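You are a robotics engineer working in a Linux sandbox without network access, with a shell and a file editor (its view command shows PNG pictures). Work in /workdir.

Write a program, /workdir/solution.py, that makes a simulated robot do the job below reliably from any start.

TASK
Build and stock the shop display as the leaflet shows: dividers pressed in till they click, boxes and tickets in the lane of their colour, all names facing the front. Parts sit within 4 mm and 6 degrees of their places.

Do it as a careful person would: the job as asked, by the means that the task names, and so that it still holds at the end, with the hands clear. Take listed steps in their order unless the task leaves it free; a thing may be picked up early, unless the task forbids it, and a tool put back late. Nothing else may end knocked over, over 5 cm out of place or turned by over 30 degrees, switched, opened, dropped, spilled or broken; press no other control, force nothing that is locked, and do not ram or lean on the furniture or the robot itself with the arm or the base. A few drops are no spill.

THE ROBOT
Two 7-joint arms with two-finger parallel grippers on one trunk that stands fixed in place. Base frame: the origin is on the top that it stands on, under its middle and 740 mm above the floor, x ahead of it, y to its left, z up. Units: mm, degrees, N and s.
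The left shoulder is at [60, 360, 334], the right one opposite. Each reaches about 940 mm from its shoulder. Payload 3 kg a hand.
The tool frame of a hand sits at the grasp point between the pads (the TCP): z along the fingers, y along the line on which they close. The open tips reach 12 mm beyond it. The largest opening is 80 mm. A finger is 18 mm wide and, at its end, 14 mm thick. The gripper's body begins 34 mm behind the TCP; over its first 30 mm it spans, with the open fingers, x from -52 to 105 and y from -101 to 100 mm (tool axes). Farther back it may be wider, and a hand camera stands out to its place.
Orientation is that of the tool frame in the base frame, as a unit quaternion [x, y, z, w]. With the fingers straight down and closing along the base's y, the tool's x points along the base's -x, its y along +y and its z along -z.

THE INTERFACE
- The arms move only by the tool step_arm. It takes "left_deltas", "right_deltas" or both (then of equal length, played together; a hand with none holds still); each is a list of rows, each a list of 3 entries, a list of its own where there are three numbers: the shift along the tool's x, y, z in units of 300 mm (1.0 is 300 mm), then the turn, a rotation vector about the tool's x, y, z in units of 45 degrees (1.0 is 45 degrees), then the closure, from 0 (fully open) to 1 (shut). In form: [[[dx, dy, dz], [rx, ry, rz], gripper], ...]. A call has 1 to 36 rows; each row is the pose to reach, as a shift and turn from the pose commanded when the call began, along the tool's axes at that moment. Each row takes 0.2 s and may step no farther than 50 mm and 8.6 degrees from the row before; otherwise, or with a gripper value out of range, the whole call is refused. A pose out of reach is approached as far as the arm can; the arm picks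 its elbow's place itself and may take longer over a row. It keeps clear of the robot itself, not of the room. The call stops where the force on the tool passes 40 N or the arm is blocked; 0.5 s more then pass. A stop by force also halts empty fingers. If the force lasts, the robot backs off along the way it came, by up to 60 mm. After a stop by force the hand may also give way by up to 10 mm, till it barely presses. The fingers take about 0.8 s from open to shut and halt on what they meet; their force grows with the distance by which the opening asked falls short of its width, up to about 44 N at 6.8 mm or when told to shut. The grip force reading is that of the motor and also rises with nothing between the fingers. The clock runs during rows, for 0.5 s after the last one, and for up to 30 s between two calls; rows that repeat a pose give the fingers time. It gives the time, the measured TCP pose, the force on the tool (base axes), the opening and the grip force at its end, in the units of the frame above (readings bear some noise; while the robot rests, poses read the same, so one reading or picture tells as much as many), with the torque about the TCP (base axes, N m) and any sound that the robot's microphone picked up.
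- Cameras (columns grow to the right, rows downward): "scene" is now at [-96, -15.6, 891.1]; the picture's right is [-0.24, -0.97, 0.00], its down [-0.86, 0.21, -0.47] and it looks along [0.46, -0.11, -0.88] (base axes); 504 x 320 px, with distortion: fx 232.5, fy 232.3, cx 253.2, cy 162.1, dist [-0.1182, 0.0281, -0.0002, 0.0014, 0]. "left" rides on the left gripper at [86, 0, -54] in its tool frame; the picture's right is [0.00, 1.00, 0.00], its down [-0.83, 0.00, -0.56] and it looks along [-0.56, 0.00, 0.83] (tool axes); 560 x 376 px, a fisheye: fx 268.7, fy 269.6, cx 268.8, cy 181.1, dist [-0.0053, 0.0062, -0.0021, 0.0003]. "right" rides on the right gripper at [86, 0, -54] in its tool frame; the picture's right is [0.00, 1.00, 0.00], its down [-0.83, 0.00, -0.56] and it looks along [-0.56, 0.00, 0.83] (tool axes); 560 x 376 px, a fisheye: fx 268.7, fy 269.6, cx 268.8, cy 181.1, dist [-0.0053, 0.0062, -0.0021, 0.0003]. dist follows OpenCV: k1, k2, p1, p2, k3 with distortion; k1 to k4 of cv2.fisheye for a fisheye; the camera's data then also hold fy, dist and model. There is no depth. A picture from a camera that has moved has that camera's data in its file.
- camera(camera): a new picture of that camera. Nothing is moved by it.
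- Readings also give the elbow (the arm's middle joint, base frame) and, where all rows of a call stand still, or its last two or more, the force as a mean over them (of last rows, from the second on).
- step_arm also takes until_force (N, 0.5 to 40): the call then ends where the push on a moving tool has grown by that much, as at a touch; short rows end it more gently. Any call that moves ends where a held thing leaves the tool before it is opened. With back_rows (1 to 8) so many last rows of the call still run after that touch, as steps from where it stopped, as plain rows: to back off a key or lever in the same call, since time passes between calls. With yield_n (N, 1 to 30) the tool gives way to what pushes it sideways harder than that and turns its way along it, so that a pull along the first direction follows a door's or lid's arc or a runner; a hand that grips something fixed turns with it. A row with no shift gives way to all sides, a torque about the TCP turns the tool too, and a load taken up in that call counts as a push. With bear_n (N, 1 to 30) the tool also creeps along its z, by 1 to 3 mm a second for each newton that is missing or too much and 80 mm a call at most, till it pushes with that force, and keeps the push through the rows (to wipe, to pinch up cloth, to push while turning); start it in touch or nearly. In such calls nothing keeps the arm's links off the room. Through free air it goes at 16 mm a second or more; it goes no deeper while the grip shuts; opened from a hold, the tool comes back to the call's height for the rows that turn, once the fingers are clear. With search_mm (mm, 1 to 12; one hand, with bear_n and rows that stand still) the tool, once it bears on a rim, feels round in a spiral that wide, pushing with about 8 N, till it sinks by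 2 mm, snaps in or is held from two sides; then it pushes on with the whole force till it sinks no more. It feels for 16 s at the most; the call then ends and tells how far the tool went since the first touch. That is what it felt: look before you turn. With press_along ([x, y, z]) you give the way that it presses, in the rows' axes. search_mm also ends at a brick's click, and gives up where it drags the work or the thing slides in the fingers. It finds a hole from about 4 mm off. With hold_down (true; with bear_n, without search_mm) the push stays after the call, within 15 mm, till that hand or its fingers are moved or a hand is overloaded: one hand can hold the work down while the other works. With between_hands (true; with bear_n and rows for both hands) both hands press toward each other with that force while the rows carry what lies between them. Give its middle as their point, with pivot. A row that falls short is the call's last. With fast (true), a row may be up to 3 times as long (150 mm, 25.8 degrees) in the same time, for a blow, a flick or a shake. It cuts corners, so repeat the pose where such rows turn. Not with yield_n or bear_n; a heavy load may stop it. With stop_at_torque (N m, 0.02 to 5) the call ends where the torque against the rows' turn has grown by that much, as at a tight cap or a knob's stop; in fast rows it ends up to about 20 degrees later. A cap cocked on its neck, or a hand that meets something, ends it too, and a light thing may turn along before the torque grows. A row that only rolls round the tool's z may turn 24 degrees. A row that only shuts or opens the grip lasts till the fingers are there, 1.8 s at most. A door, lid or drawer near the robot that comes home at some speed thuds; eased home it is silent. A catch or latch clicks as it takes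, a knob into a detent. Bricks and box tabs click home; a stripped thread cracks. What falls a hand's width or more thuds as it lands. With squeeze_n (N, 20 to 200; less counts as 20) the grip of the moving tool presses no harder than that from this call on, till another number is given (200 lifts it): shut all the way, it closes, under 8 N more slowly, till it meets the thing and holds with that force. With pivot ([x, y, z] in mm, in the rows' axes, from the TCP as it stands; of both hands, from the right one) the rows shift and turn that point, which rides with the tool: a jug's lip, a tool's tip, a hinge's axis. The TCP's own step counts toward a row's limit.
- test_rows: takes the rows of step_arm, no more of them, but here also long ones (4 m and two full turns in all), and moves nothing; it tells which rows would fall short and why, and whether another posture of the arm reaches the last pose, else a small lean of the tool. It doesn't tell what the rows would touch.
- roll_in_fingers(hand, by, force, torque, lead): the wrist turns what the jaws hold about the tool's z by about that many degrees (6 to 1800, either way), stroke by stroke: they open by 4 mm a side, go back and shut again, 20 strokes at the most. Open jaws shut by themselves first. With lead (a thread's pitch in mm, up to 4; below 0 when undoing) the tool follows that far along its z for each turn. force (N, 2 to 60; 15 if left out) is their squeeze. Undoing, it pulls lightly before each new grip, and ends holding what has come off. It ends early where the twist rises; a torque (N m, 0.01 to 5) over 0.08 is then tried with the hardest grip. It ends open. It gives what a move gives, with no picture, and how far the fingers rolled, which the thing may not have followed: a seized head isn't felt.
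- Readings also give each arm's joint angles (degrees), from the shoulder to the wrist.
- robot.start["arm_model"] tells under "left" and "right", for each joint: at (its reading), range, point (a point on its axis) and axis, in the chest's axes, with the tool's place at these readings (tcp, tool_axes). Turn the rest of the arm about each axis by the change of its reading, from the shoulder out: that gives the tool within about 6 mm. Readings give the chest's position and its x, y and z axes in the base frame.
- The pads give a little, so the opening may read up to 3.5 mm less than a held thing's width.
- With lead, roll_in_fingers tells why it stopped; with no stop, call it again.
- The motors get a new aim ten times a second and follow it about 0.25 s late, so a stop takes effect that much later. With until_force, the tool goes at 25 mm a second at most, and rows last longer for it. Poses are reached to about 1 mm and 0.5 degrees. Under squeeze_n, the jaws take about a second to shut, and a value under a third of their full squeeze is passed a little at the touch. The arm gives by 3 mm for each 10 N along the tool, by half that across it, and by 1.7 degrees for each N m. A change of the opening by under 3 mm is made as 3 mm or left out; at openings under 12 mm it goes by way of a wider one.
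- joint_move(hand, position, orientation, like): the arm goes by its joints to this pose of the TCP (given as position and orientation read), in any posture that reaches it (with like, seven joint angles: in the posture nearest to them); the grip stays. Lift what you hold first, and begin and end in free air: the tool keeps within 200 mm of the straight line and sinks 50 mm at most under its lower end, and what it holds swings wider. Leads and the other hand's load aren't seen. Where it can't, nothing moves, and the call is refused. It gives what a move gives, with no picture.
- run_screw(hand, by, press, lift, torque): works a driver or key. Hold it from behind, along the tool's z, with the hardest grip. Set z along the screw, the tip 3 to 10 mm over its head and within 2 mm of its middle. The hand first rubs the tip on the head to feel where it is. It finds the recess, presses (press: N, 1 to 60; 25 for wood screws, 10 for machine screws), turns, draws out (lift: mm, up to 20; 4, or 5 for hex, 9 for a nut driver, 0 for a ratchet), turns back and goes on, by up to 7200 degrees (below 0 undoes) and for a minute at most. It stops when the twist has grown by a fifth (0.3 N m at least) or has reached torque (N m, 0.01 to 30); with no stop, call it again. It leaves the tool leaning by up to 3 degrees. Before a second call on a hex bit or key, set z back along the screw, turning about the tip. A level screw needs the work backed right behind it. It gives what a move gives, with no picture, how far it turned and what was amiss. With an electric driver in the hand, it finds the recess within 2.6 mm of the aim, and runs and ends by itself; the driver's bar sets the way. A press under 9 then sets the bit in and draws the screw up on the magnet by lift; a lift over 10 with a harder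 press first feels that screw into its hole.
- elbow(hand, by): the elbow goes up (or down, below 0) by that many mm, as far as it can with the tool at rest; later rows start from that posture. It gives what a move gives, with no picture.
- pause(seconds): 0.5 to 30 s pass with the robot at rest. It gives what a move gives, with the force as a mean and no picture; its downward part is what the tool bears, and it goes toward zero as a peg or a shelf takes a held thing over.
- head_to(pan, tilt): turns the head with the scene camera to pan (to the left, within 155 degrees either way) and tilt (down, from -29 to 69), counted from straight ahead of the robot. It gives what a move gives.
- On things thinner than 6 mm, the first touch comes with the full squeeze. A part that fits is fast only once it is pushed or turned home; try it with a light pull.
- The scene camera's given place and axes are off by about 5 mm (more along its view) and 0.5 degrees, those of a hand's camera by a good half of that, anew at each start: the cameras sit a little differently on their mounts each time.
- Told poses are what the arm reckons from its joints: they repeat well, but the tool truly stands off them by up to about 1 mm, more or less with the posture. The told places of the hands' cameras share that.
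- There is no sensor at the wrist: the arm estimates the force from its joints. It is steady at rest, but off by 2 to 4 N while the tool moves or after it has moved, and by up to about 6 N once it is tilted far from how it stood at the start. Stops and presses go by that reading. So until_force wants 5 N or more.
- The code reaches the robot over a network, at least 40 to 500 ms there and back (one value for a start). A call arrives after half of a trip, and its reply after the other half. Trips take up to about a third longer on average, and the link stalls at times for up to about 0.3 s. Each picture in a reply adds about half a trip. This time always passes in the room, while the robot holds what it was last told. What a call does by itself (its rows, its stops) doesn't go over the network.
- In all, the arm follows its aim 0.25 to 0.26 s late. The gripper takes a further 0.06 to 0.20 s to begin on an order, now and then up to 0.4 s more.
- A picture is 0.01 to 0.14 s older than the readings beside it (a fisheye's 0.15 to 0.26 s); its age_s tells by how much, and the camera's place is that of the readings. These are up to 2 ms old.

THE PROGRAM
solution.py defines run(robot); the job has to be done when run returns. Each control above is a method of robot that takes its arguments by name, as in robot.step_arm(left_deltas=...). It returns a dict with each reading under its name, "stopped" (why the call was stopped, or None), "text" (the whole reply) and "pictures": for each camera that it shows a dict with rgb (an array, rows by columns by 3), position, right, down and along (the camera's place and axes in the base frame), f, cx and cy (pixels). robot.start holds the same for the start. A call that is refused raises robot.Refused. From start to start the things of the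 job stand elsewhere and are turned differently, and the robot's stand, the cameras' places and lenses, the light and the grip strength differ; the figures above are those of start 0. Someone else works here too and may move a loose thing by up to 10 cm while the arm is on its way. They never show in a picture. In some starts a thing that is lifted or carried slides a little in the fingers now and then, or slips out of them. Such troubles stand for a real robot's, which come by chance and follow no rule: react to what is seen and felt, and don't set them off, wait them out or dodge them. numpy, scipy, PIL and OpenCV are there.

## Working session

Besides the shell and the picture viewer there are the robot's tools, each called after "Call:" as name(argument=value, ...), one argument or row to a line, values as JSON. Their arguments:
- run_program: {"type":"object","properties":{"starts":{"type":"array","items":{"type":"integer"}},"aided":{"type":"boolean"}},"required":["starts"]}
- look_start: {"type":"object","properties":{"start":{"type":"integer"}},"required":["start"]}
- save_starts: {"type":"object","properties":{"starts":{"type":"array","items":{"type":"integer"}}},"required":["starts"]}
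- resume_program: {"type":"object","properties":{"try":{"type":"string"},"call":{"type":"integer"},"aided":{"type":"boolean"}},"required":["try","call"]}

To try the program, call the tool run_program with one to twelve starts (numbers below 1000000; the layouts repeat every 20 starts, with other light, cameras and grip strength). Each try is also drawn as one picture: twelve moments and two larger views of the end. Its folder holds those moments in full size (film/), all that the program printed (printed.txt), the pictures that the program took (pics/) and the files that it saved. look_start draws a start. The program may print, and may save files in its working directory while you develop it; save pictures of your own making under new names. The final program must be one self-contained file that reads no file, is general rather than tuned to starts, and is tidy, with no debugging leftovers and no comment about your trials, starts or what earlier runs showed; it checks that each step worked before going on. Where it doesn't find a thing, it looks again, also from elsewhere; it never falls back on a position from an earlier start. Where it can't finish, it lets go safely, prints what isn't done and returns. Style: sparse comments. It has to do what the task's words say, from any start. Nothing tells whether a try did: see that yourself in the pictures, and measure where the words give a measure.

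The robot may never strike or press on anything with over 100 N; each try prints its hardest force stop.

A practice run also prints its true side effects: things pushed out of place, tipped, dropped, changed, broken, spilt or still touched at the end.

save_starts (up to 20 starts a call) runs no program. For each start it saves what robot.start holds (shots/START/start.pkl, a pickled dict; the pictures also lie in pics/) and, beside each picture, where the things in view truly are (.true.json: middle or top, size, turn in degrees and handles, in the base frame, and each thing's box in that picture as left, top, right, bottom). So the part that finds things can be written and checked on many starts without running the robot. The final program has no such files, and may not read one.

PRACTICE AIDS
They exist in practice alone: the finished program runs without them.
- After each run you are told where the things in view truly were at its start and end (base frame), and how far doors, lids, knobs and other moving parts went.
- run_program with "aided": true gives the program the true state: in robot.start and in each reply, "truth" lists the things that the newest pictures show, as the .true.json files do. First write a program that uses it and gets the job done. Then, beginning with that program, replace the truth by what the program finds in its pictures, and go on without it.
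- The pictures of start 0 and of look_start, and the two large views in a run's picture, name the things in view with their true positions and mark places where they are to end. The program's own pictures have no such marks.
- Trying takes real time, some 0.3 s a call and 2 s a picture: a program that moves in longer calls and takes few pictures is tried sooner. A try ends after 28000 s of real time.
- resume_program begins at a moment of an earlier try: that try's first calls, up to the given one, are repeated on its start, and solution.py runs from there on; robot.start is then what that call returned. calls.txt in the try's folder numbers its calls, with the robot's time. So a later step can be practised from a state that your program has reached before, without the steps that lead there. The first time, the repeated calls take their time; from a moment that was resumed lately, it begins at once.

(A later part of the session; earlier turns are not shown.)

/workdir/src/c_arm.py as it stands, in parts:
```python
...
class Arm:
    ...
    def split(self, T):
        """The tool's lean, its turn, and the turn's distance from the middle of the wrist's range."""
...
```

```bash
cd /workdir && cat src/e_job.py src/zz_dev.py
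```

```text
# ---------------------------------------------------------------- the job

KIT = ([('panel', 'panel', 1)] + [('box', c, 2) for c in LANES] + [('ticket', c, 1) for c in LANES]
       + [('divider', 'divider', 4), ('rail', 'rail', 1)])
STEPS = ([('divider', 'divider', (0, y, 9)) for y in SLOTS] + [('rail', 'rail', (-42, 0, 9))]
         + [('box', c, (x, y, z)) for x, z in ((-23, 21), (20.3, 44.5)) for c, y in reversed(LANES.items())]
         + [('panel', 'panel', (42, 0, 9))]
         + [('ticket', c, (-45.7, LANES[c], 13)) for c in ('orange', 'teal', 'purple')])
# Where to look for the kit, from the base: target, heading, pitch and distance of the camera.
SURVEY = {'left': [((20, 240), -130, 55, 290), ((20, 260), -200, 60, 280), ((10, 300), 0, 80, 260),
                   ((10, 190), 20, 70, 260)],
          'right': [((-40, -200), 0, 85, 290), ((0, -320), 0, 75, 300), ((60, -270), 120, 65, 330),
                    ((70, -200), 0, 90, 290)]}
# Parts are aimed toward a chamfer or wall to slide on; a divider lands front first, so its catch takes the push.
BIAS = {'rail': pose(0.7 * X), 'panel': pose(-0.7 * X), 'ticket': pose(1.3 * X, rot(-4 * Y)), 'box': np.eye(4),
        'divider': pose(R=rot(-0.9 * Y))}
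SIDEWAYS = [(0, 0), (0, 0.9), (0, -0.9), (0, 1.8), (0, -1.8), (1, 0.4), (1, -0.4), (-1, 0.4), (-1, -0.4),
            (0, 2.7), (0, -2.7), (1, 1.3), (1, -1.3), (-1, 1.3), (-1, -1.3)]
NUDGES = {'rail': SIDEWAYS, 'panel': SIDEWAYS, 'divider': SIDEWAYS[:9],
          'box': [(0, 0), (0, 1.8), (0, -1.8), (0, 0), (0, 3.5), (0, -3.5)],
          'ticket': [(0, 0), (0.8, 0), (-0.8, 0), (0, 1.5), (0, -1.5), (1.6, 0), (-1.6, 0)]}
SQUEEZE = {'box': 20, 'ticket': 20}
SHORT = {'divider': 4.5, 'rail': 6, 'panel': 6, 'box': 3.5, 'ticket': 2.5}
LONG = ('rail', 'panel')


class Job:
    def __init__(self, robot):
        self.robot = robot
        self.left, self.right = self.arms = [Arm(robot, 'left'), Arm(robot, 'right')]
        self.bench = Bench(self.arms)
        self.planner = Planner(self.bench, self.arms)
        self.active = None

    # Getting about

    def park(self, arm):
        if np.linalg.norm((arm.aim - arm.home)[:3, 3]) > 10:
            self.travel(arm, arm.home)

    def engage(self, arm):
        """One arm works at a time; the other waits out of the way."""
        if self.active not in (None, arm):
            self.park(self.active)
        self.active = arm

    def travel(self, arm, goal):
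        self.engage(arm)
        route = self.bench.route(arm, goal)
        if not route:
            raise Trouble(f'no free way for the {arm.name} hand')
        arm.raise_elbow()
        arm.play(arm.through(route))

    def look(self, arm):
        view = arm.look()
        if arm.wood is not None:
            self.bench.note_bare(view)
        return view

    def tour(self, arm, wishes, unseen=()):
        """Takes the wished views that the arm can get to, keeping out of space that is still unseen."""
        bench, views = self.bench, []
        bench.unseen = list(unseen)
        self.engage(arm)
        for wish in wishes:
            goal = bench.vantage(arm, *wish)
            route = bench.route(arm, goal) if goal is not None else None
            if route and arm.manages([route[0], *route[-4::3]]):
                arm.raise_elbow()
                arm.play(arm.through(route))
                views.append(self.look(arm))
        bench.unseen = []
        return views

    # Finding things

    def find_base(self):
        for arm in self.arms:
            arm.move(at_height(arm.aim, 340), arm.home)
        for pan, tilt in ((None, None), (0, 62), (25, 55), (-25, 55)):
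            if pan is not None:
                self.robot.head_to(pan=pan, tilt=tilt)
            T = spot_base(View(self.robot.camera(camera='scene')['pictures']['scene']))
            if T is not None:
                self.bench.base = Thing('base', T)
                self.bench.fixed.append(Thing('furniture', T))
                self.right.home = pose((420, T[1, 3] - 450, 350), DOWN)
                return
        raise Trouble('the base is not in sight')

    def calibrate(self, arm, unseen):
        """Finds the base and the error of the camera's mount together, from three sides."""
        bench = self.bench
        for turn in (0, 20, -20):
            target = bench.base.pose[:3, 3] + 25 * Z
            views = self.tour(arm, [(target, turn - arm.side * yaw, down, 200)
                                    for yaw, down in ((0, 85), (90, 55), (180, 65))], unseen)
            arm.mount_error = np.eye(4)
            base = fit(bench.base, views[:1], [], [9, 9, 0.01, 0.01, 0.01, 4], 3)
            for searches in (2, 0):
                base = fit(base, views, [], [3, 3, 0.5, 0.1, 0.1, 0.7], searches, arm)
            note('calibrate', arm.name, base.pose[:3, 3], base.quality, arm.mount_error[:3, 3])
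            if len(views) == 3 and base.quality > 0.6:
                arm.base = bench.base.pose = bench.fixed[-1].pose = base.pose
                ring = carry(base.pose, grid(np.arange(-90, 91, 10), [-125, -115, 115, 125], [0]))
                arm.wood = np.median(np.concatenate(
                    [sample(v.hue, v.project(ring[v.shows(ring, [base])])) for v in views]), 0)[:2]
                for view in views:
                    bench.note_bare(view)
                return views
        raise Trouble('the base cannot be made out')

    def take_stock(self, views, lo, hi, kinds=GRIPS):
        """Checks the known parts against the views, and looks between lo and hi for those that are missing."""
        bench = self.bench
        for thing in [t for t in bench.things if not t.placed]:
            if ((thing.middle > lo) & (thing.middle < hi))[:2].all() and self.is_gone(thing, views):
                note('gone', str(thing))
                bench.things.remove(thing)
        for kind, colour, count in KIT:
            missing = count - sum((t.kind, t.colour) == (kind, colour) for t in bench.things)
            if missing and kind in kinds:
                found = detect(kind, colour, views, bench.others(), bench.fixed, lo, hi, missing)
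                if len(found) < missing or kind == 'rail' and found[0].quality < 0.72:
                    found += detect(kind, colour, views, bench.others() + found * (kind != 'rail'), bench.fixed,
                                    lo, hi, missing, True)
                bench.things += sorted(found, key=lambda t: -t.quality)[:missing]
        for thing in bench.things:
            if thing.kind in PATCHES and not thing.placed and thing.plain < 0.25:
                thing.plain = read_print(thing, views, bench.others(thing))
        note('stock', [(str(t), t.middle.round(), round(heading(t.pose)), round(t.quality, 2), round(t.plain, 2)) for t in bench.things if not t.placed and ((t.middle > lo) & (t.middle < hi))[:2].all()])

    def is_gone(self, thing, views):
        seen = fit(thing, views, self.bench.others(thing), looseness(thing) / 2)
        return seen.seen > 30 and seen.quality < 0.3

    def survey(self, arm, views, unseen, kinds):
        centre = self.bench.base.pose
        wishes = [(carry(centre, (*at, 20)), *how) for at, *how in SURVEY[arm.name]]
        views = views + self.tour(arm, wishes, unseen)
        corners = carry(centre, grid([-170, 210], [-110 * arm.side, 470 * arm.side], [0]))
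        self.take_stock(views, corners.min(0), corners.max(0), kinds)

    def nearer_arm(self, point):
        return self.left if point[1] > self.bench.base.middle[1] + 90 else self.right

    def study(self, thing):
        """Close views of a thing's two faces."""
        return self.tour(self.nearer_arm(thing.middle), [(thing.middle, heading(thing.pose) + turn, down, 170)
                                                         for turn, down in ((15, 55), (165, 55), (-60, 70))])

    def find_front(self, thing):
        views, others = self.study(thing), self.bench.others(thing)
        seen = settle(thing, views, others)
        if seen.quality > 0.4:
            if thing.kind in PATCHES:
                seen.plain = read_print(seen, views, others)
            note('front', str(thing), thing.plain, seen.plain, rotvec(seen.pose @ inv(thing.pose)), truth(seen))
            thing.pose, thing.shape = seen.pose, seen.shape
        thing.plain = 1.0

    def look_around(self, point, distance=240):
        """Takes stock near a point, from three sides."""
        arm = self.nearer_arm(point)
        target = np.r_[point[:2], 30]
        middle = arm.split(pose(target, DOWN))
        views = self.tour(arm, [(target, middle[1] - middle[2] + turn, down, distance)
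                                for turn, down in ((-110, 65), (0, 75), (110, 65))])
        if views:
            self.take_stock(views, target - 170, target + 170)
        return views

    def get_ready(self):
        self.find_base()
        unseen = [Thing('unseen', self.bench.base.pose)]
        for arm, kinds in ((self.left, ('box', 'ticket')), (self.right, GRIPS)):
            views = self.calibrate(arm, unseen)
            self.survey(arm, views[:1], unseen, kinds)
        for thing in self.bench.things:
            self.bench.note_holder(thing)

    def loose(self, kind, colour):
        for attempt in range(5):
            found = [t for t in self.bench.things if (t.kind, t.colour) == (kind, colour) and not t.placed]
            for thing in found:
                if thing.plain < 0.25:
                    self.find_front(thing)
            if found:
                return found
            side = 1 if kind in ('box', 'ticket') else -1
            self.look_around(carry(self.bench.base.pose, [(-50, 230 * side, 0), (60, 250 * side, 0), (60, 0, 0),
                                                          (0, -220 * side, 0), (-60, 0, 0)][attempt]), 220)
        raise Trouble('it is nowhere to be seen')

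    # Handling

    def workable(self, move):
        self.engage(move.arm)
        tools = [T @ move.grip.pose for T in (move.start, move.target)]
        high = [move.arm.outward(shifted(T, Z * 60)) for T in tools]
        near = move.arm.outward(at_height(high[0], max(high[0][2, 3], move.arm.aim[2, 3])))
        return move.arm.manages([near, high[0], tools[0], high[0], high[1], tools[1]])

    def plans(self, things, goal):
        """Ways to bring one of the things to the goal, the simplest first."""
        for stops in range(3 if things[0].kind == 'ticket' else 2):
            for thing in things:
                yield from islice(self.planner.chains(thing, thing.pose, goal, stops), 40)
            if things[0].kind in ('rail', 'divider'):
                yield from ([move] for move in self.planner.by_sliding(things[0], goal, stops))

    def next_move(self, things, goal):
        verdicts = {}
        things = sorted(things, key=lambda t: (not t.upright, np.linalg.norm(t.middle - goal[:3, 3])))
        for plan in self.plans(things, goal):
            for move in reversed(plan):
                if move not in verdicts:
                    verdicts[move] = self.workable(move)
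                if not verdicts[move]:
                    break
            else:
                return plan[0]
        raise Trouble('no hand can get at it')

    def pick(self, move):
        arm, thing, grip, bench = move.arm, move.thing, move.grip, self.bench
        self.engage(arm)
        arm.asked = move.opening
        for _ in range(3):
            tool = thing.pose @ grip.pose
            top = carry(thing.pose, thing.shape.corners)[:, 2].max()
            self.travel(arm, arm.outward(at_height(tool, max(top, tool[2, 3]) + 38)))
            view = self.look(arm)
            seen = fit(thing, [view], bench.others(thing), looseness(thing) / 2)
            note('pick', str(thing), arm.name, grip.pose[:3, 3], rotvec(tool @ inv(pose(R=DOWN))).round(), 'moved', seen.middle - thing.middle, rotvec(seen.pose @ inv(thing.pose)), round(seen.quality, 2), round(seen.seen), truth(seen))
            if seen.quality < 0.4:
                bench.things.remove(thing)
                raise Trouble(f'the {thing} is not where it was')
            shift = np.linalg.norm(seen.middle - thing.middle)
            thing.pose = seen.pose
            if shift < 4:
                break
        for other in bench.others(thing, bench.base):
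            if not other.placed and other.distance(thing.middle) < 150 and self.is_gone(other, [view]):
                bench.things.remove(other)
                raise Trouble(f'the {other} is not where it was')
        if thing.kind == 'ticket':
            bench.note_holder(thing)
        tool = thing.pose @ grip.pose
        arm.move(at_height(tool, max(top + 20, tool[2, 3] + 10)))
        if arm.move(tool, until_force=9):
            raise Trouble(f'the fingers met something beside the {thing}')
        arm.grip(0, squeeze_n=SQUEEZE.get(thing.kind, 200))
        if not -3.5 < arm.opening - grip.width < 2 or arm.opening < 1.5:
            arm.grip(move.opening)
            raise Trouble(f'the fingers missed the {thing}')
        hold = inv(thing.pose) @ arm.tool
        if thing.upright:
            hold[:3, :3] = grip.pose[:3, :3] @ rot(Y * rotvec(inv(grip.pose) @ hold)[1])
        hold[:3, 3] -= hold[:3, 1] * (hold[:3, 3] @ hold[:3, 1])
        thing.shape = SHAPES[thing.kind]
        arm.load, arm.hold, arm.origin, arm.width = thing, hold, thing.pose, grip.width

    def check_hold(self, arm, view):
        """Measures again how the load sits in the fingers."""
        if not arm.holds():
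            raise Trouble(f'the {arm.load} slipped out')
        load, others = arm.load, self.bench.others(arm.load)
        held = load.at(arm.tool @ inv(arm.hold))
        pads = arm.hold[:3, 1]
        across = unit(np.cross(pads, held.pose[2, :3]))
        sliding = twists_about(arm.hold[:3, 3], np.c_[across, pads, np.cross(across, pads)],
                               [1.5 if load.kind in LONG else 0.4, 0.3, 2.5, 0.3, 2, 0.3])
        seen = fit(held, [view], others, sliding)
        if seen.quality < 0.6:
            slips = [twist(np.r_[0, 0, sink, 0, turn, 0]) for sink in (0, 7) for turn in range(-24, 25, 8)]
            seen = max([seen] + [fit(held.at(arm.tool @ slip @ inv(arm.hold)), [view], others, sliding)
                                 for slip in slips], key=lambda t: t.quality * (t.seen + 20) ** 0.25)
        note('hold', str(load), (inv(held.pose) @ seen.pose)[:3, 3], rotvec(inv(held.pose) @ seen.pose), round(seen.quality, 2), round(seen.seen), truth(seen), truth(held))
        pixels = np.linalg.norm(view.project(carry(seen.pose, load.shape.at))
                                - view.project(carry(held.pose, load.shape.at)), axis=1).mean()
        note('pixels', pixels)
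        if seen.quality > 0.4 and (pixels > 3 or load.kind in LONG):
            arm.hold = inv(seen.pose) @ arm.tool
        load.pose = arm.tool @ inv(arm.hold)

    def sight(self, arm, view, target):
        """The target, corrected by where this view shows the base."""
        bench = self.bench
        base = fit(bench.base.at(arm.base), [view], bench.things, [0.7, 0.7, 0.5, 0.1, 0.1, 0.2], 0)
        note('base', base.pose[:3, 3] - arm.base[:3, 3], rotvec(base.pose), round(base.quality, 2), round(base.seen))
        return base.pose @ inv(bench.base.pose) @ target

    def put(self, arm, target, final):
        kind = arm.load.kind
        arm.move(shifted(arm.aim, Z * 22), step=10)
        self.travel(arm, shifted(target @ arm.hold, Z * HOVER[kind]))
        for nudge in NUDGES[kind]:
            view = self.look(arm)
            self.check_hold(arm, view)
            seat = self.sight(arm, view, target) @ BIAS[kind] if final else target
            if self.lower(arm, seat @ pose((*nudge, 0)), final):
                break
            arm.move(shifted(arm.aim, Z * (target[2, 3] + HOVER[kind] - (arm.aim @ inv(arm.hold))[2, 3])), step=12)
        else:
            raise Trouble(f'the {arm.load} does not go in')
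        clicked = not final or kind != 'divider' or self.press(arm, 22)
        self.let_go(arm, seat)
        if not clicked:
            self.press_divider(arm, seat)

    def lower(self, arm, seat, final):
        """Feels the load down; True if it gets to its seat."""
        kind, tool = arm.load.kind, seat @ arm.hold
        hanging = kind == 'ticket' and final
        if hanging:
            ahead = shifted(tool, -4 * seat[:3, 0])
            arm.move(shifted(ahead, Z * HOVER[kind]))
            arm.move(shifted(ahead, Z * 9), until_force=8)
        arm.move(shifted(tool, Z * (9 if hanging else HOVER[kind])), touching=hanging)
        for _ in range(4):
            before = arm.tool[2, 3]
            touched = arm.move(shifted(tool, -Z * (0 if hanging else 7)), until_force=7, touching=True)
            short = arm.tool[2, 3] - tool[2, 3]
            note('lower', kind, touched, round(short, 1), arm.force, arm.heard)
            if short < SHORT[kind]:
                return True
            if before - arm.tool[2, 3] < 3:
                break
        return False

    def press(self, arm, force):
        """Pushes down harder and harder until something clicks."""
        for _ in range(14):
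            if 'snap' in arm.heard or 'click' in arm.heard or arm.force[2] > force:
                break
            arm.move(shifted(arm.aim, -Z * (2 if arm.force[2] < 26 else 1)), touching=True)
            note('press', arm.tool[2, 3], arm.force, arm.heard)
        return 'snap' in arm.heard or 'click' in arm.heard

    def press_divider(self, arm, seat):
        """Presses on the middle of the divider's top edge with the shut fingertips."""
        R = arm.aim[:3, :3]
        tip = max((R @ (x, 0, 12) for x in (-9, 9)), key=lambda p: p @ seat[:3, :3] @ (0.34, 0, -1))
        arm.grip(0)
        for x in (0, -8, 8):
            tool = pose(carry(seat, (x, 0, 55 + 0.34 * x)) - tip, R)
            arm.move(shifted(tool, 25 * Z))
            arm.move(shifted(tool, -3 * Z), until_force=7)
            clicked = self.press(arm, 34)
            arm.move(arm.outward(shifted(tool, 45 * Z)), step=15)
            if clicked:
                return
        raise Trouble('the divider does not click')

    def let_go(self, arm, rest=None):
        if arm.force[2] > 4:
            arm.move(shifted(arm.aim, Z * min(arm.force[2] / 3.3 - 0.5, 8)), touching=True)
        arm.load.pose = arm.tool @ inv(arm.hold) if rest is None else rest
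        arm.grip(max(arm.width + 10, 14))
        arm.load = None
        arm.move(shifted(arm.aim, Z * 25), arm.outward(shifted(arm.aim, Z * 55)), step=15)

    def slide(self, arm, target):
        """Slides the panel along its holder, upright; where a notch catches, it tries a little to one side."""
        start = arm.load.pose
        way = (target - start)[:3, 3] * (1, 1, 0)
        end = shifted(arm.aim, way)
        upright = twist(np.r_[1.5 * Z, rotvec(pose(R=rot(Z * heading(start))) @ inv(start))], carry(start, 7 * Z))
        origin = upright @ arm.aim
        for side in (0, 2, -2, 4, -4, 0, 2, -2):
            line = shifted(origin, side * start[:3, 0])
            done = (arm.tool - line)[:3, 3] @ unit(way)
            arm.move(shifted(line, unit(way) * max(done - 5, 0)), touching=True)
            if not arm.move(shifted(line, way), until_force=9, touching=True):
                arm.move(end, touching=True)
                return self.let_go(arm)
            note('slide caught', side, arm.tool[:3, 3])
        self.let_go(arm)
        raise Trouble('the panel does not slide')

    def confirm(self, thing, goal, views):
        """Checks that a part sits at its goal; before saying no, it looks more closely."""
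        for closely in (False, True):
            views = views + self.study(thing) if closely else views
            expected = thing.at(goal)
            seen = fit(expected, views, self.bench.others(thing), looseness(expected) / 2, 1 + closely)
            off, skew = seen.middle - expected.middle, rotvec(seen.pose @ inv(goal))
            note('confirm', str(thing), off, skew, round(seen.quality, 2), round(seen.seen), truth(seen), truth(thing.at(goal)))
            if seen.quality > 0.35 and np.linalg.norm(off) < 3 and np.linalg.norm(skew) < 5:
                thing.pose = goal
                return
        thing.placed = False
        thing.pose = seen.pose
        if seen.quality < 0.35:
            self.bench.things.remove(thing)
        raise Trouble(f'the {thing} does not sit right')

    def install(self, kind, colour, place):
        troubles = 0
        for _ in range(12):
            goal = self.bench.base.pose @ pose(place)
            spots = []
            try:
                move = self.next_move(self.loose(kind, colour), goal)
                arm, thing = move.arm, move.thing
                spots = [thing.middle]
                self.pick(move)
                arm.heard = ''
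                if thing.kind != kind:
                    self.slide(arm, move.target)
                    continue
                self.put(arm, move.target, move.final)
                if move.final:
                    spots = [thing.middle]
                    self.confirm(thing, goal, [self.look(arm)])
                    thing.placed = True
                    return
            except Trouble as trouble:
                troubles += 1
                note('TROUBLE', trouble)
                with suppress(Trouble):
                    spots += self.empty_hand()
                    for spot in spots[-1:]:
                        self.look_around(spot)
                if troubles > TROUBLES:
                    raise
                print(f'{trouble}; trying again')
        raise Trouble('it takes too many moves')

    def empty_hand(self):
        """Puts back what is still held and lifts the hand; tells where a load was lost, if one was."""
        arm, lost = self.active, []
        if arm.load and arm.holds():
            try:
                self.put(arm, arm.origin, False)
            except Trouble:
                if arm.load and arm.holds():
                    arm.move(at_height(arm.aim, 25), until_force=7, touching=True)
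                    self.let_go(arm)
        if arm.load:
            lost = [arm.tool[:3, 3]]
            self.bench.things.remove(arm.load)
            arm.load = None
        arm.move(arm.outward(shifted(arm.aim, Z * 50)), step=15, touching=True)
        return lost


TROUBLES = 2


def run(robot):
    job = Job(robot)
    steps = list(STEPS)
    try:
        job.get_ready()
        while steps:
            job.install(*steps[0])
            steps.pop(0)
    except Trouble as trouble:
        print(f'Stopped: {trouble}.')
        print('Not done:', ', '.join(str(Thing(kind, None, colour)) for kind, colour, _ in steps))
        return
    for arm in job.arms:
        job.park(arm)
    print('The display is built and stocked.')

# ---- dev hook
import pickle as _pickle, traceback as _tb
np.set_printoptions(precision=2, suppress=True, linewidth=200, legacy='1.25')
_run = run
_spy = None
def note(*a):
    with open('notes.txt', 'a') as f: print(f'[{len(_spy.log) - 1}]', *a, file=f)
def truth(t):
    tr = [x for x in _spy.log[-1][2].get('truth', []) if x['name'].endswith(t.kind)]
    if not tr: return ''
    x = min(tr, key=lambda x: np.linalg.norm(t.middle - x['centre']))
    return f"<err {(t.middle - x['centre']).round(1)} yaw {(heading(t.pose) - x['yaw'] - 90 + 180) % 360 - 180:.0f} tilt {x['tilt']}>"
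class _Spy:
    def __init__(s, r): s._r = r; s.start = r.start; s.Refused = r.Refused; s.log = [('start', {}, r.start)]
    def __getattr__(s, n):
        def f(**k):
            out = getattr(s._r, n)(**k)
            keep = {a: b for a, b in out.items() if a != 'pictures'}
            keep['pictures'] = {c: {a: (b if a != 'rgb' else cv2.imencode('.png', b)[1]) for a, b in p.items()} for c, p in out['pictures'].items()}
            s.log.append((n, k, keep))
            if out.get('stopped') and 'as much as was asked' not in out['stopped']: note('STOP', out['stopped'])
            if n == 'test_rows' and 'short' in out['text']: note('TEST', out['text'][:130])
            if n == 'elbow': note('ELBOW', k['hand'], s.last.get(k['hand'] + '_joint angles')[:4], out[k['hand'] + '_joint angles'][:4], out['stopped'])
            if 'right_elbow' in out:
                s.last = out
                if out['right_elbow'][1] < -450: note('WIDE', out['right_elbow'], out['right_joint angles'])
            return out
        return f
def run(robot):
    global _spy
    _spy = _Spy(robot)
    try: _run(_spy)
    except SystemExit: pass
    finally: _pickle.dump(_spy.log, open('log.pkl', 'wb'))
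_snaps = []
_RESUME = None
_ARM = ('mount_error', 'wood', 'base', 'aim', 'asked', 'home')
def _dump(job):
    b = job.bench; f = lambda t: dict({k: v for k, v in vars(t).items() if k != 'shape'}, framed=t.shape is FRAMED_RAIL)
    return _pickle.dumps(dict(base=f(b.base), things=[f(t) for t in b.things], holders=[f(t) for t in b.holders], fixed=[f(t) for t in b.fixed], bare=b.bare.astype(np.float16),
        arms=[{k: getattr(a, k) for k in _ARM} for a in job.arms], active=job.arms.index(job.active)))
def _restore(job, s):
    s = _pickle.loads(s); b = job.bench
    def g(d):
        t = Thing(d['kind'], d['pose'], d['colour'], FRAMED_RAIL if d.get('framed') else None); vars(t).update(d); return t
    b.base = g(s['base']); b.bare = s['bare'].astype(float)
    for k in ('things', 'holders', 'fixed'): setattr(b, k, [g(d) for d in s[k]])
    for a, d in zip(job.arms, s['arms']): vars(a).update(d)
    job.active = job.arms[s['active']]
_install, _ready = Job.install, Job.get_ready
def _inst(job, *step):
    k = [i for i, s in enumerate(STEPS) if s == step][0]
    if _RESUME and k < _RESUME[0]: return
    if _RESUME and k > _RESUME[2]: raise SystemExit
    _snaps.append((k, len(_spy.log) - 1 + (_RESUME[3] if _RESUME else 0), _dump(job))); _pickle.dump(_snaps, open('snaps.pkl', 'wb'))
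    note('STEP', k, step[:2])
    try: _install(job, *step)
    except Trouble as t: note('GAVE UP', k, t); print('GAVE UP', k, t)
def _rdy(job):
    if _RESUME: _restore(job, __import__('zlib').decompress(__import__('base64').b64decode(_RESUME[1])))
    else: _ready(job)
Job.install, Job.get_ready = _inst, _rdy
```

```bash
cd /workdir && cat dev/lib.py dev/replay.py dev/ed.py dev/build.sh dev/resume.sh dev/short.py
```

```text
import glob, pickle, sys, time
import numpy as np, cv2
for _f in sorted(glob.glob('/workdir/src/[a-y]_*.py')):
    exec(compile(open(_f).read(), _f, 'exec'), globals())
np.set_printoptions(precision=2, suppress=True, linewidth=160)
def loadlog(d):
    L = pickle.load(open(d + '/log.pkl', 'rb'))
    for n, k, r in L[1:]:
        for p in r['pictures'].values(): p['rgb'] = cv2.imdecode(p['rgb'], 1)
    return L
class FakeRobot:
    Refused = RuntimeError
    def __init__(s, L): s.start = L[0][2]
def views_of(L, arms=None):
    arms = arms or {n: Arm(FakeRobot(L), n) for n in ('left', 'right')}
    out = {'left': [], 'right': [], 'scene': []}
    for i, (n, k, r) in enumerate(L[1:], 1):
        if 'left_position' in r:
            for a in arms.values(): a.read(r)
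        if n == 'camera':
            c = k['camera']; v = View(r['pictures'][c], arms.get(c)); v.call = i; out[c].append(v)
    return arms, out
KIND = {'rail': 'rail', 'panel': 'panel', 'box': 'box', 'ticket': 'ticket', 'divider': 'divider'}
def truths(r):
    out = []
    for t in r['truth']:
        k = t['name'].split()[-1]
        if k not in KIND: continue
        S = dict(rail=RAIL, panel=PANEL, box=BOX, ticket=TICKET, divider=DIVIDER)[k]
        R = rot(Z * (t['yaw'] + 90))
        out.append((k, t['name'].split()[0] if k in ('box', 'ticket') else k, S, pose(np.array(t['centre']) - R @ S.middle, R), t))
    return out
def true_base(r):
    t = [t for t in r['truth'] if t['name'] == 'teal price ticket'][0]['centre']
    return pose((t[0] + 100, t[1] - 260, 9.))
def save(name, ims, cols=1):
    h = max(i.shape[0] for i in ims); w = max(i.shape[1] for i in ims)
    W = np.zeros((h * ((len(ims) + cols - 1) // cols), w * cols, 3), np.uint8)
    for k, i in enumerate(ims):
        if i.ndim == 2: i = np.dstack([i] * 3)
        W[h * (k // cols):h * (k // cols) + i.shape[0], w * (k % cols):w * (k % cols) + i.shape[1]] = i
    cv2.imwrite(name, W[..., ::-1])
def overlay(v, items, sc=3, gamma=1., pad=15, crop=True):
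    im = cv2.resize((255 * (v.rgb / 255.) ** gamma).astype(np.uint8), None, fx=sc, fy=sc, interpolation=cv2.INTER_CUBIC)
    Q = []
    for S, T in items:
        eye = carry(inv(T), v.camera()[:3, 3]); k = ~S.hides(eye, S.at)
        q = np.round((v.project(carry(T, S.at[k])) + .5) * sc - .5).astype(int)
        q = q[(q[:, 0] >= 0) & (q[:, 1] >= 0) & (q[:, 0] < im.shape[1]) & (q[:, 1] < im.shape[0])]
        im[q[:, 1], q[:, 0]] = (255, 255, 0); Q.append(q)
    Q = np.concatenate(Q)
    if crop and len(Q):
        lo = np.maximum(Q.min(0) - pad * sc, 0); hi = Q.max(0) + pad * sc; im = im[lo[1]:hi[1], lo[0]:hi[0]]
    return np.ascontiguousarray(im[::-1, ::-1] if v.arm else im)
SURVEYS = sorted(glob.glob('/workdir/runs/008_*') + glob.glob('/workdir/runs/009_*'))
def note(*a): print(*a)
def truth(t): return ''
def restore(run, k):
    src = open('/workdir/src/zz_dev.py').read(); a = src.index('def _restore'); g = dict(globals(), _pickle=pickle)
    exec(src[a:src.index('_install, _ready')], g)
    L = [pickle.load(open(f'/workdir/runs/{run}/log.pkl', 'rb'))[0]]
    if 'arm_model' not in L[0][2]: L = [(0, 0, pickle.load(open('/workdir/shots/0/start.pkl', 'rb')))]
    job = Job(FakeRobot(L)); g['_restore'](job, [x for x in pickle.load(open(f'/workdir/runs/{run}/snaps.pkl', 'rb')) if x[0] == k][0][2])
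    return job
from types import SimpleNamespace
def cases(who, runs=None):
    for f in sorted(glob.glob('/workdir/dev/data/*.pkl')):
        run = f.split('/')[-1][:-4]
        if runs and not any(r in run for r in runs): continue
        L = pickle.load(open(f'/workdir/runs/{run}/log.pkl', 'rb'))
        for c in pickle.load(open(f, 'rb')):
            if c['who'] != who: continue
            mk = lambda t: Thing(t[0], t[1], t[2], FRAMED_RAIL if t[3] else None)
            def view(call, st):
                p = dict(L[call][2]['pictures'][st['name']]); p['rgb'] = cv2.imdecode(p['rgb'], 1); return View(p, SimpleNamespace(**st))
            th = mk(c['thing']); tr = [x for x in L[c['views'][-1][0]][2].get('truth', []) if x['name'].endswith(th.kind)]
            tr = min(tr, key=lambda x: np.linalg.norm(th.middle - x['centre'])) if tr else None
            yield SimpleNamespace(run=run, call=c['call'], thing=th, others=[mk(o) for o in c['others']], hold=c['hold'], truth=tr,
                                  get=lambda c=c, view=view: [view(*v) for v in c['views']])
# replay.py RUN : replays a run offline and stores the inputs of its fits in dev/data/RUN.pkl
import sys,os,pickle,cv2,numpy as np
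run=sys.argv[1]; d=f'/workdir/runs/{run}'
L=pickle.load(open(d+'/log.pkl','rb'))
os.makedirs('/tmp/rp'+run,exist_ok=True); os.chdir('/tmp/rp'+run)
G={'__name__':'sol'}; exec(compile(open(d+'/solution.py').read(),'sol','exec'),G)
class R:
    class Refused(Exception): pass
    start=L[0][2]; i=0
    def __getattr__(s,n):
        def f(**k):
            s.i+=1
            if s.i>=len(L): raise SystemExit
            m,_,r=L[s.i]
            if m!=n: print('diverged',s.i,m,n); raise SystemExit
            if 'refused' in r: raise s.Refused(r['refused'])
            r=dict(r); r['pictures']={c:dict(p,rgb=cv2.imdecode(p['rgb'],1)) for c,p in r['pictures'].items()}
            for p in r['pictures'].values(): p['call']=s.i
            return r
        return f
robot=R(); out=[]; fit=G['fit']; init=G['View'].__init__
def vinit(s,p,arm=None): init(s,p,arm); s.call=p.get('call'); s.state=arm and dict(name=arm.name,tool=arm.tool,opening=arm.opening)
G['View'].__init__=vinit
T=lambda t:(t.kind,t.pose.copy(),t.colour,t.shape is G['FRAMED_RAIL'])
def spy(thing,views,others,*a,**k):
    who=sys._getframe(1).f_code.co_name; v=views[0]
    if who in('pick','check_hold','confirm','sight','is_gone') and not any(o['who']==who and o['call']==robot.i and o['thing'][2]==thing.colour for o in out[-8:]):
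        out.append(dict(who=who,call=robot.i,thing=T(thing),others=[T(o) for o in others],hold=None if v.arm.hold is None else v.arm.hold.copy(),
            views=[(v.call,dict(v.state,mount_error=v.arm.mount_error,wood=v.arm.wood)) for v in views]))
    return fit(thing,views,others,*a,**k)
G['fit']=spy
try: G['run'](robot)
except Exception as e: print('ended',repr(e)[:80])
pickle.dump(out,open(f'/workdir/dev/data/{run}.pkl','wb')); print(run,len(out),robot.i,len(L))
def sub(f,a,b):
    f={'A':'src/a_geometry.py','B':'src/b_vision.py','C':'src/c_arm.py','D':'src/d_plan.py','J':'src/e_job.py','Z':'src/zz_dev.py'}.get(f,f); f='/workdir/'+f
    s=open(f).read(); assert s.count(a)==1,(f,a,s.count(a)); open(f,'w').write(s.replace(a,b))
#!/bin/bash
# build.sh [final]
cd /workdir
if [ "$1" = final ]; then cat src/[a-y]_*.py > solution.py; else cat src/[a-y]_*.py $1 src/zz_dev.py > solution.py; fi
python -m py_compile solution.py && wc -l solution.py
#!/bin/bash
# resume.sh RUN STEP [LAST]
cd /workdir; dev/build.sh >/dev/null
python - "$@" <<'P'
import sys,pickle,zlib,base64
run,k=sys.argv[1],int(sys.argv[2]); last=int(sys.argv[3]) if len(sys.argv)>3 else 99
_,call,s=[x for x in pickle.load(open(f'runs/{run}/snaps.pkl','rb')) if x[0]==k][0]
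open('solution.py','a').write(f'_RESUME = ({k}, {base64.b64encode(zlib.compress(s))!r}, {last}, {call})\n'); print('call',call)
P
import pickle,sys,re
for run in sys.argv[1:]:
    L=pickle.load(open(f'/workdir/runs/{run}/log.pkl','rb'))
    for line in open(f'/workdir/runs/{run}/notes.txt'):
        m=re.match(r'\[(\d+)\] TROUBLE the (\w+) arm fell short',line)
        if m:
            i,s=int(m[1]),m[2]; n,k,r=L[i]
            print(run,i,len(k[s+'_deltas']),r[s+'_position'],r[s+'_joint angles'],[l[:230] for l in r['text'].split('\n') if 'short' in l or 'reach' in l][:2])
```

```bash
cd /workdir && grep -h -E "^\[[0-9]+\] hold" runs/024_*/notes.txt runs/020_*/notes.txt | python -c "
import sys,re,numpy as np
rows=[]
for l in sys.stdin:
    e=re.findall(r'<err \[(.*?)\] yaw (\S+) tilt (\S+?)>',l)
    if len(e)<2: continue
    name=re.match(r'\[\d+\] hold (.*?) \[',l)[1]
    q=re.search(r'\] ([\d.]+) (\d+) <',l)
    a=np.array(e[0][0].split(),float); b=np.array(e[1][0].split(),float)
    rows.append((name.split()[-1],a,b,e[1][1],e[1][2],q[1],q[2]))
for k in ('divider','rail','box','panel','ticket'):
    R=[r for r in rows if r[0]==k]
    print(k,len(R),'fit rms',np.sqrt(np.mean([r[1]**2 for r in R],0)).round(1),'held rms',np.sqrt(np.mean([r[2]**2 for r in R],0)).round(1), 'q',np.percentile([float(r[5]) for r in R],[5,25,50,90]))
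    for r in R:
        if np.linalg.norm(r[2])>2.5 or np.linalg.norm(r[1])>3: print('   ',r[1],r[2],*r[3:])
"
```

```text
divider 36 fit rms [0.6 0.6 1.7] held rms [0.5 0.4 1. ] q [0.7125 0.83   0.86   0.89  ]
    [-0.6 -1.   2.5] [-0.5  0.   2.6] 0 0 0.87 70
    [-0.5  0.6  3.7] [-0.3  0.4  1.4] -0 0 0.85 70
    [0.4 0.3 5.3] [-0.1 -0.1  2.1] 0 0 0.69 72
rail 27 fit rms [0.9 1.  2.1] held rms [1.2 1.1 1.7] q [0.69 0.77 0.82 0.87]
    [ 2.3  2.4 -1.3] [ 1.5  1.3 -0.7] -0 1 0.79 54
    [2.8 2.8 1.2] [2.9 3.2 1.1] -0 4 0.69 53
    [ 0.3  1.2 -5.8] [3.6 2.9 1.6] -0 5 0.82 65
    [ 1.2  0.5 -2.5] [ 1.6  1.  -2.8] -0 1 0.85 66
    [ 1.5  1.3 -1.6] [2.2 1.9 0.1] -0 5 0.81 77
    [ 1.3  0.5 -1.3] [ 1.3  1.  -2.4] 0 1 0.87 78
    [ 0.3  0.9 -4.1] [ 0.   0.7 -3.3] -0 0 0.71 131
    [-0.  -0.5 -1.4] [ 0.1  0.7 -3.5] 0 1 0.87 124
    [-1.   0.  -3.4] [-0.7 -0.6 -0.8] -0 0 0.76 153
    [ 0.6  0.6 -2.3] [ 0.2 -0.  -2.7] 0 0 0.69 110
    [-0.1  0.6 -1.5] [ 0.2 -0.1 -3. ] -0 0 0.72 133
box 60 fit rms [0.6 1.5 1.3] held rms [0.6 1.6 1.2] q [0.66  0.72  0.78  0.861]
    [-0.7  2.6 -2.4] [-0.5  2.5 -2. ] 0 6 0.71 96
    [-1.5  3.1 -2.6] [-1.1  3.9 -2.4] -0 8 0.82 96
    [-1.5  1.9 -1.8] [-1.3  3.7 -3. ] 0 9 0.66 76
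    [-1.3  2.2 -2. ] [-1.5  3.2 -2.1] 0 8 0.78 74
    [-0.8  2.6 -2.9] [-0.8  4.1 -2.7] 0 10 0.72 79
    [-0.  -0.6 -1.1] [-1.6 -0.6 -2.5] -0 7 0.82 90
    [ 1.  -2.4 -1.6] [ 0.7 -0.8 -1.4] -0 1 0.74 93
    [-0.7  3.  -2. ] [-0.4 -0.9 -0.3] -0 0 0.79 93
    [ 0.   2.8 -2.7] [ 0.1  3.6 -2.7] -0 3 0.73 79
    [-0.6  5.6 -4.1] [-0.3  5.  -3.1] 0 5 0.61 93
    [-0.9  2.8 -2. ] [-1.   4.4 -2.9] -0 5 0.62 69
    [-0.4  3.7 -1.7] [-0.3  4.4 -1.9] -0 3 0.76 70
panel 8 fit rms [0.4 0.6 1.4] held rms [0.4 0.7 1.7] q [0.8735 0.88   0.89   0.9   ]
    [-0.6 -0.9  3.2] [-0.8 -0.9  3.6] 0 0 0.9 66
ticket 31 fit rms [1.5 0.5 1.8] held rms [1.6 0.4 1.5] q [0.685 0.785 0.83  0.93 ]
    [-3.6  0.1  1.8] [0.2 0.2 0.4] -0 1 0.74 76
    [-3.7 -0.7  5.1] [-4.9 -0.7 -0.4] -0 25 0.74 68
    [1.2 0.3 4. ] [-3.5  0.3  5.4] -0 24 0.76 70
    [0.9 1.  1.5] [ 2.7  0.5 -0.5] 1 2 0.74 75
    [-2.1  0.   3.8] [-0.2 -0.1 -0.5] -1 1 0.88 71
    [-2.9 -0.7  3.5] [-2.2 -0.3  3. ] -1 9 0.67 70
    [-0.5 -0.2  2.4] [-2.5 -0.5  3.3] -1 8 0.9 72
```

```bash
cd /workdir && grep -n -E "hold .*box|lower box|pick .*box|TROUBLE" runs/024_*/notes.txt | grep -B3 -A3 -E "tilt ([3-9]|10)>" | cut -c1-260 | sed 's/runs.024_start//; s/\/notes.txt//' | head -70
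```

```text
31:103:[248] hold orange box [-0.98  2.46 -0.44] [ 2.23  0.25 -0.23] 0.79 97 <err [-0.3  1.2 -0.6] yaw -0 tilt 0> <err [ 0.5  0.1 -0.1] yaw -0 tilt 0>
31:106:[250] lower box True 36.5 [-0.7 -1.5 -1. ] 
31:107:[251] lower box True 36.1 [-0.3  0.1 -1. ] 
31:108:[253] hold orange box [-0.35  0.12 -0.41] [ 0.07  0.17 -0.04] 0.71 96 <err [-0.7  2.6 -2.4] yaw 0 tilt 6> <err [-0.5  2.5 -2. ] yaw 0 tilt 6>
31:111:[255] lower box True 34.6 [-1.4 -1.5 -1.1] 
31:112:[256] lower box True 34.4 [-1.8 -1.9  0.4] 
31:113:[258] hold orange box [-0.49 -1.77 -0.21] [-1.55  0.21 -0.02] 0.82 96 <err [-1.5  3.1 -2.6] yaw -0 tilt 8> <err [-1.1  3.9 -2.4] yaw -0 tilt 8>
31:116:[260] lower box True 34.1 [-0.1  1.1 -0.6] 
31:117:[261] lower box True 33.8 [-0.1  0.8  1.8] 
31:118:[263] hold orange box [-0.35 -3.97  1.22] [-3.5   0.11 -0.09] 0.66 76 <err [-1.5  1.9 -1.8] yaw 0 tilt 9> <err [-1.3  3.7 -3. ] yaw 0 tilt 9>
31:121:[265] lower box True 34.8 [ 1.3 -0.3  0.6] 
31:122:[266] lower box True 34.4 [-2.2 -0.9  2.2] 
31:123:[268] hold orange box [ 0.24 -2.33  0.09] [-2.14 -0.07  0.11] 0.78 74 <err [-1.3  2.2 -2. ] yaw 0 tilt 8> <err [-1.5  3.2 -2.1] yaw 0 tilt 8>
31:126:[270] lower box True 33.5 [-1.3  0.5 -0.4] 
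31:127:[271] lower box True 33.2 [-1.  -0.1  2. ] 
31:128:[273] hold orange box [-0.07 -3.43 -0.17] [-3.03  0.14  0.06] 0.72 79 <err [-0.8  2.6 -2.9] yaw 0 tilt 10> <err [-0.8  4.1 -2.7] yaw 0 tilt 10>
31:131:[275] lower box True 35.2 [ 0.  -0.5  1. ] 
31:132:[276] lower box True 34.2 [-0.8  0.  -0.1] 
31:133:[277] TROUBLE the orange box does not go in
31:134:[280] hold orange box [ 0.94 -3.27  1.4 ] [-2.89 -0.51  0.15] 0.82 90 <err [-0.  -0.6 -1.1] yaw 0 tilt 7> <err [-1.6 -0.6 -2.5] yaw -0 tilt 7>
31:136:[282] lower box True 0.0 [-0.6  0.   0.8] 
31:140:[304] pick orange box right [ 0.  0. 63.] [  0.  -0. 160.] moved [ 1.72 -0.6   0.1 ] [0.02 0.07 0.02] 0.84 125 <err [-0.2 -0.5 -0.3] yaw -0 tilt 0>
31:141:[310] hold orange box [-0.93  0.67  0.25] [ 0.65  0.15 -0.23] 0.74 84 <err [-0.3  0.6 -0.8] yaw -0 tilt 0> <err [ 0.6  0.3 -1. ] yaw 0 tilt 0>
```

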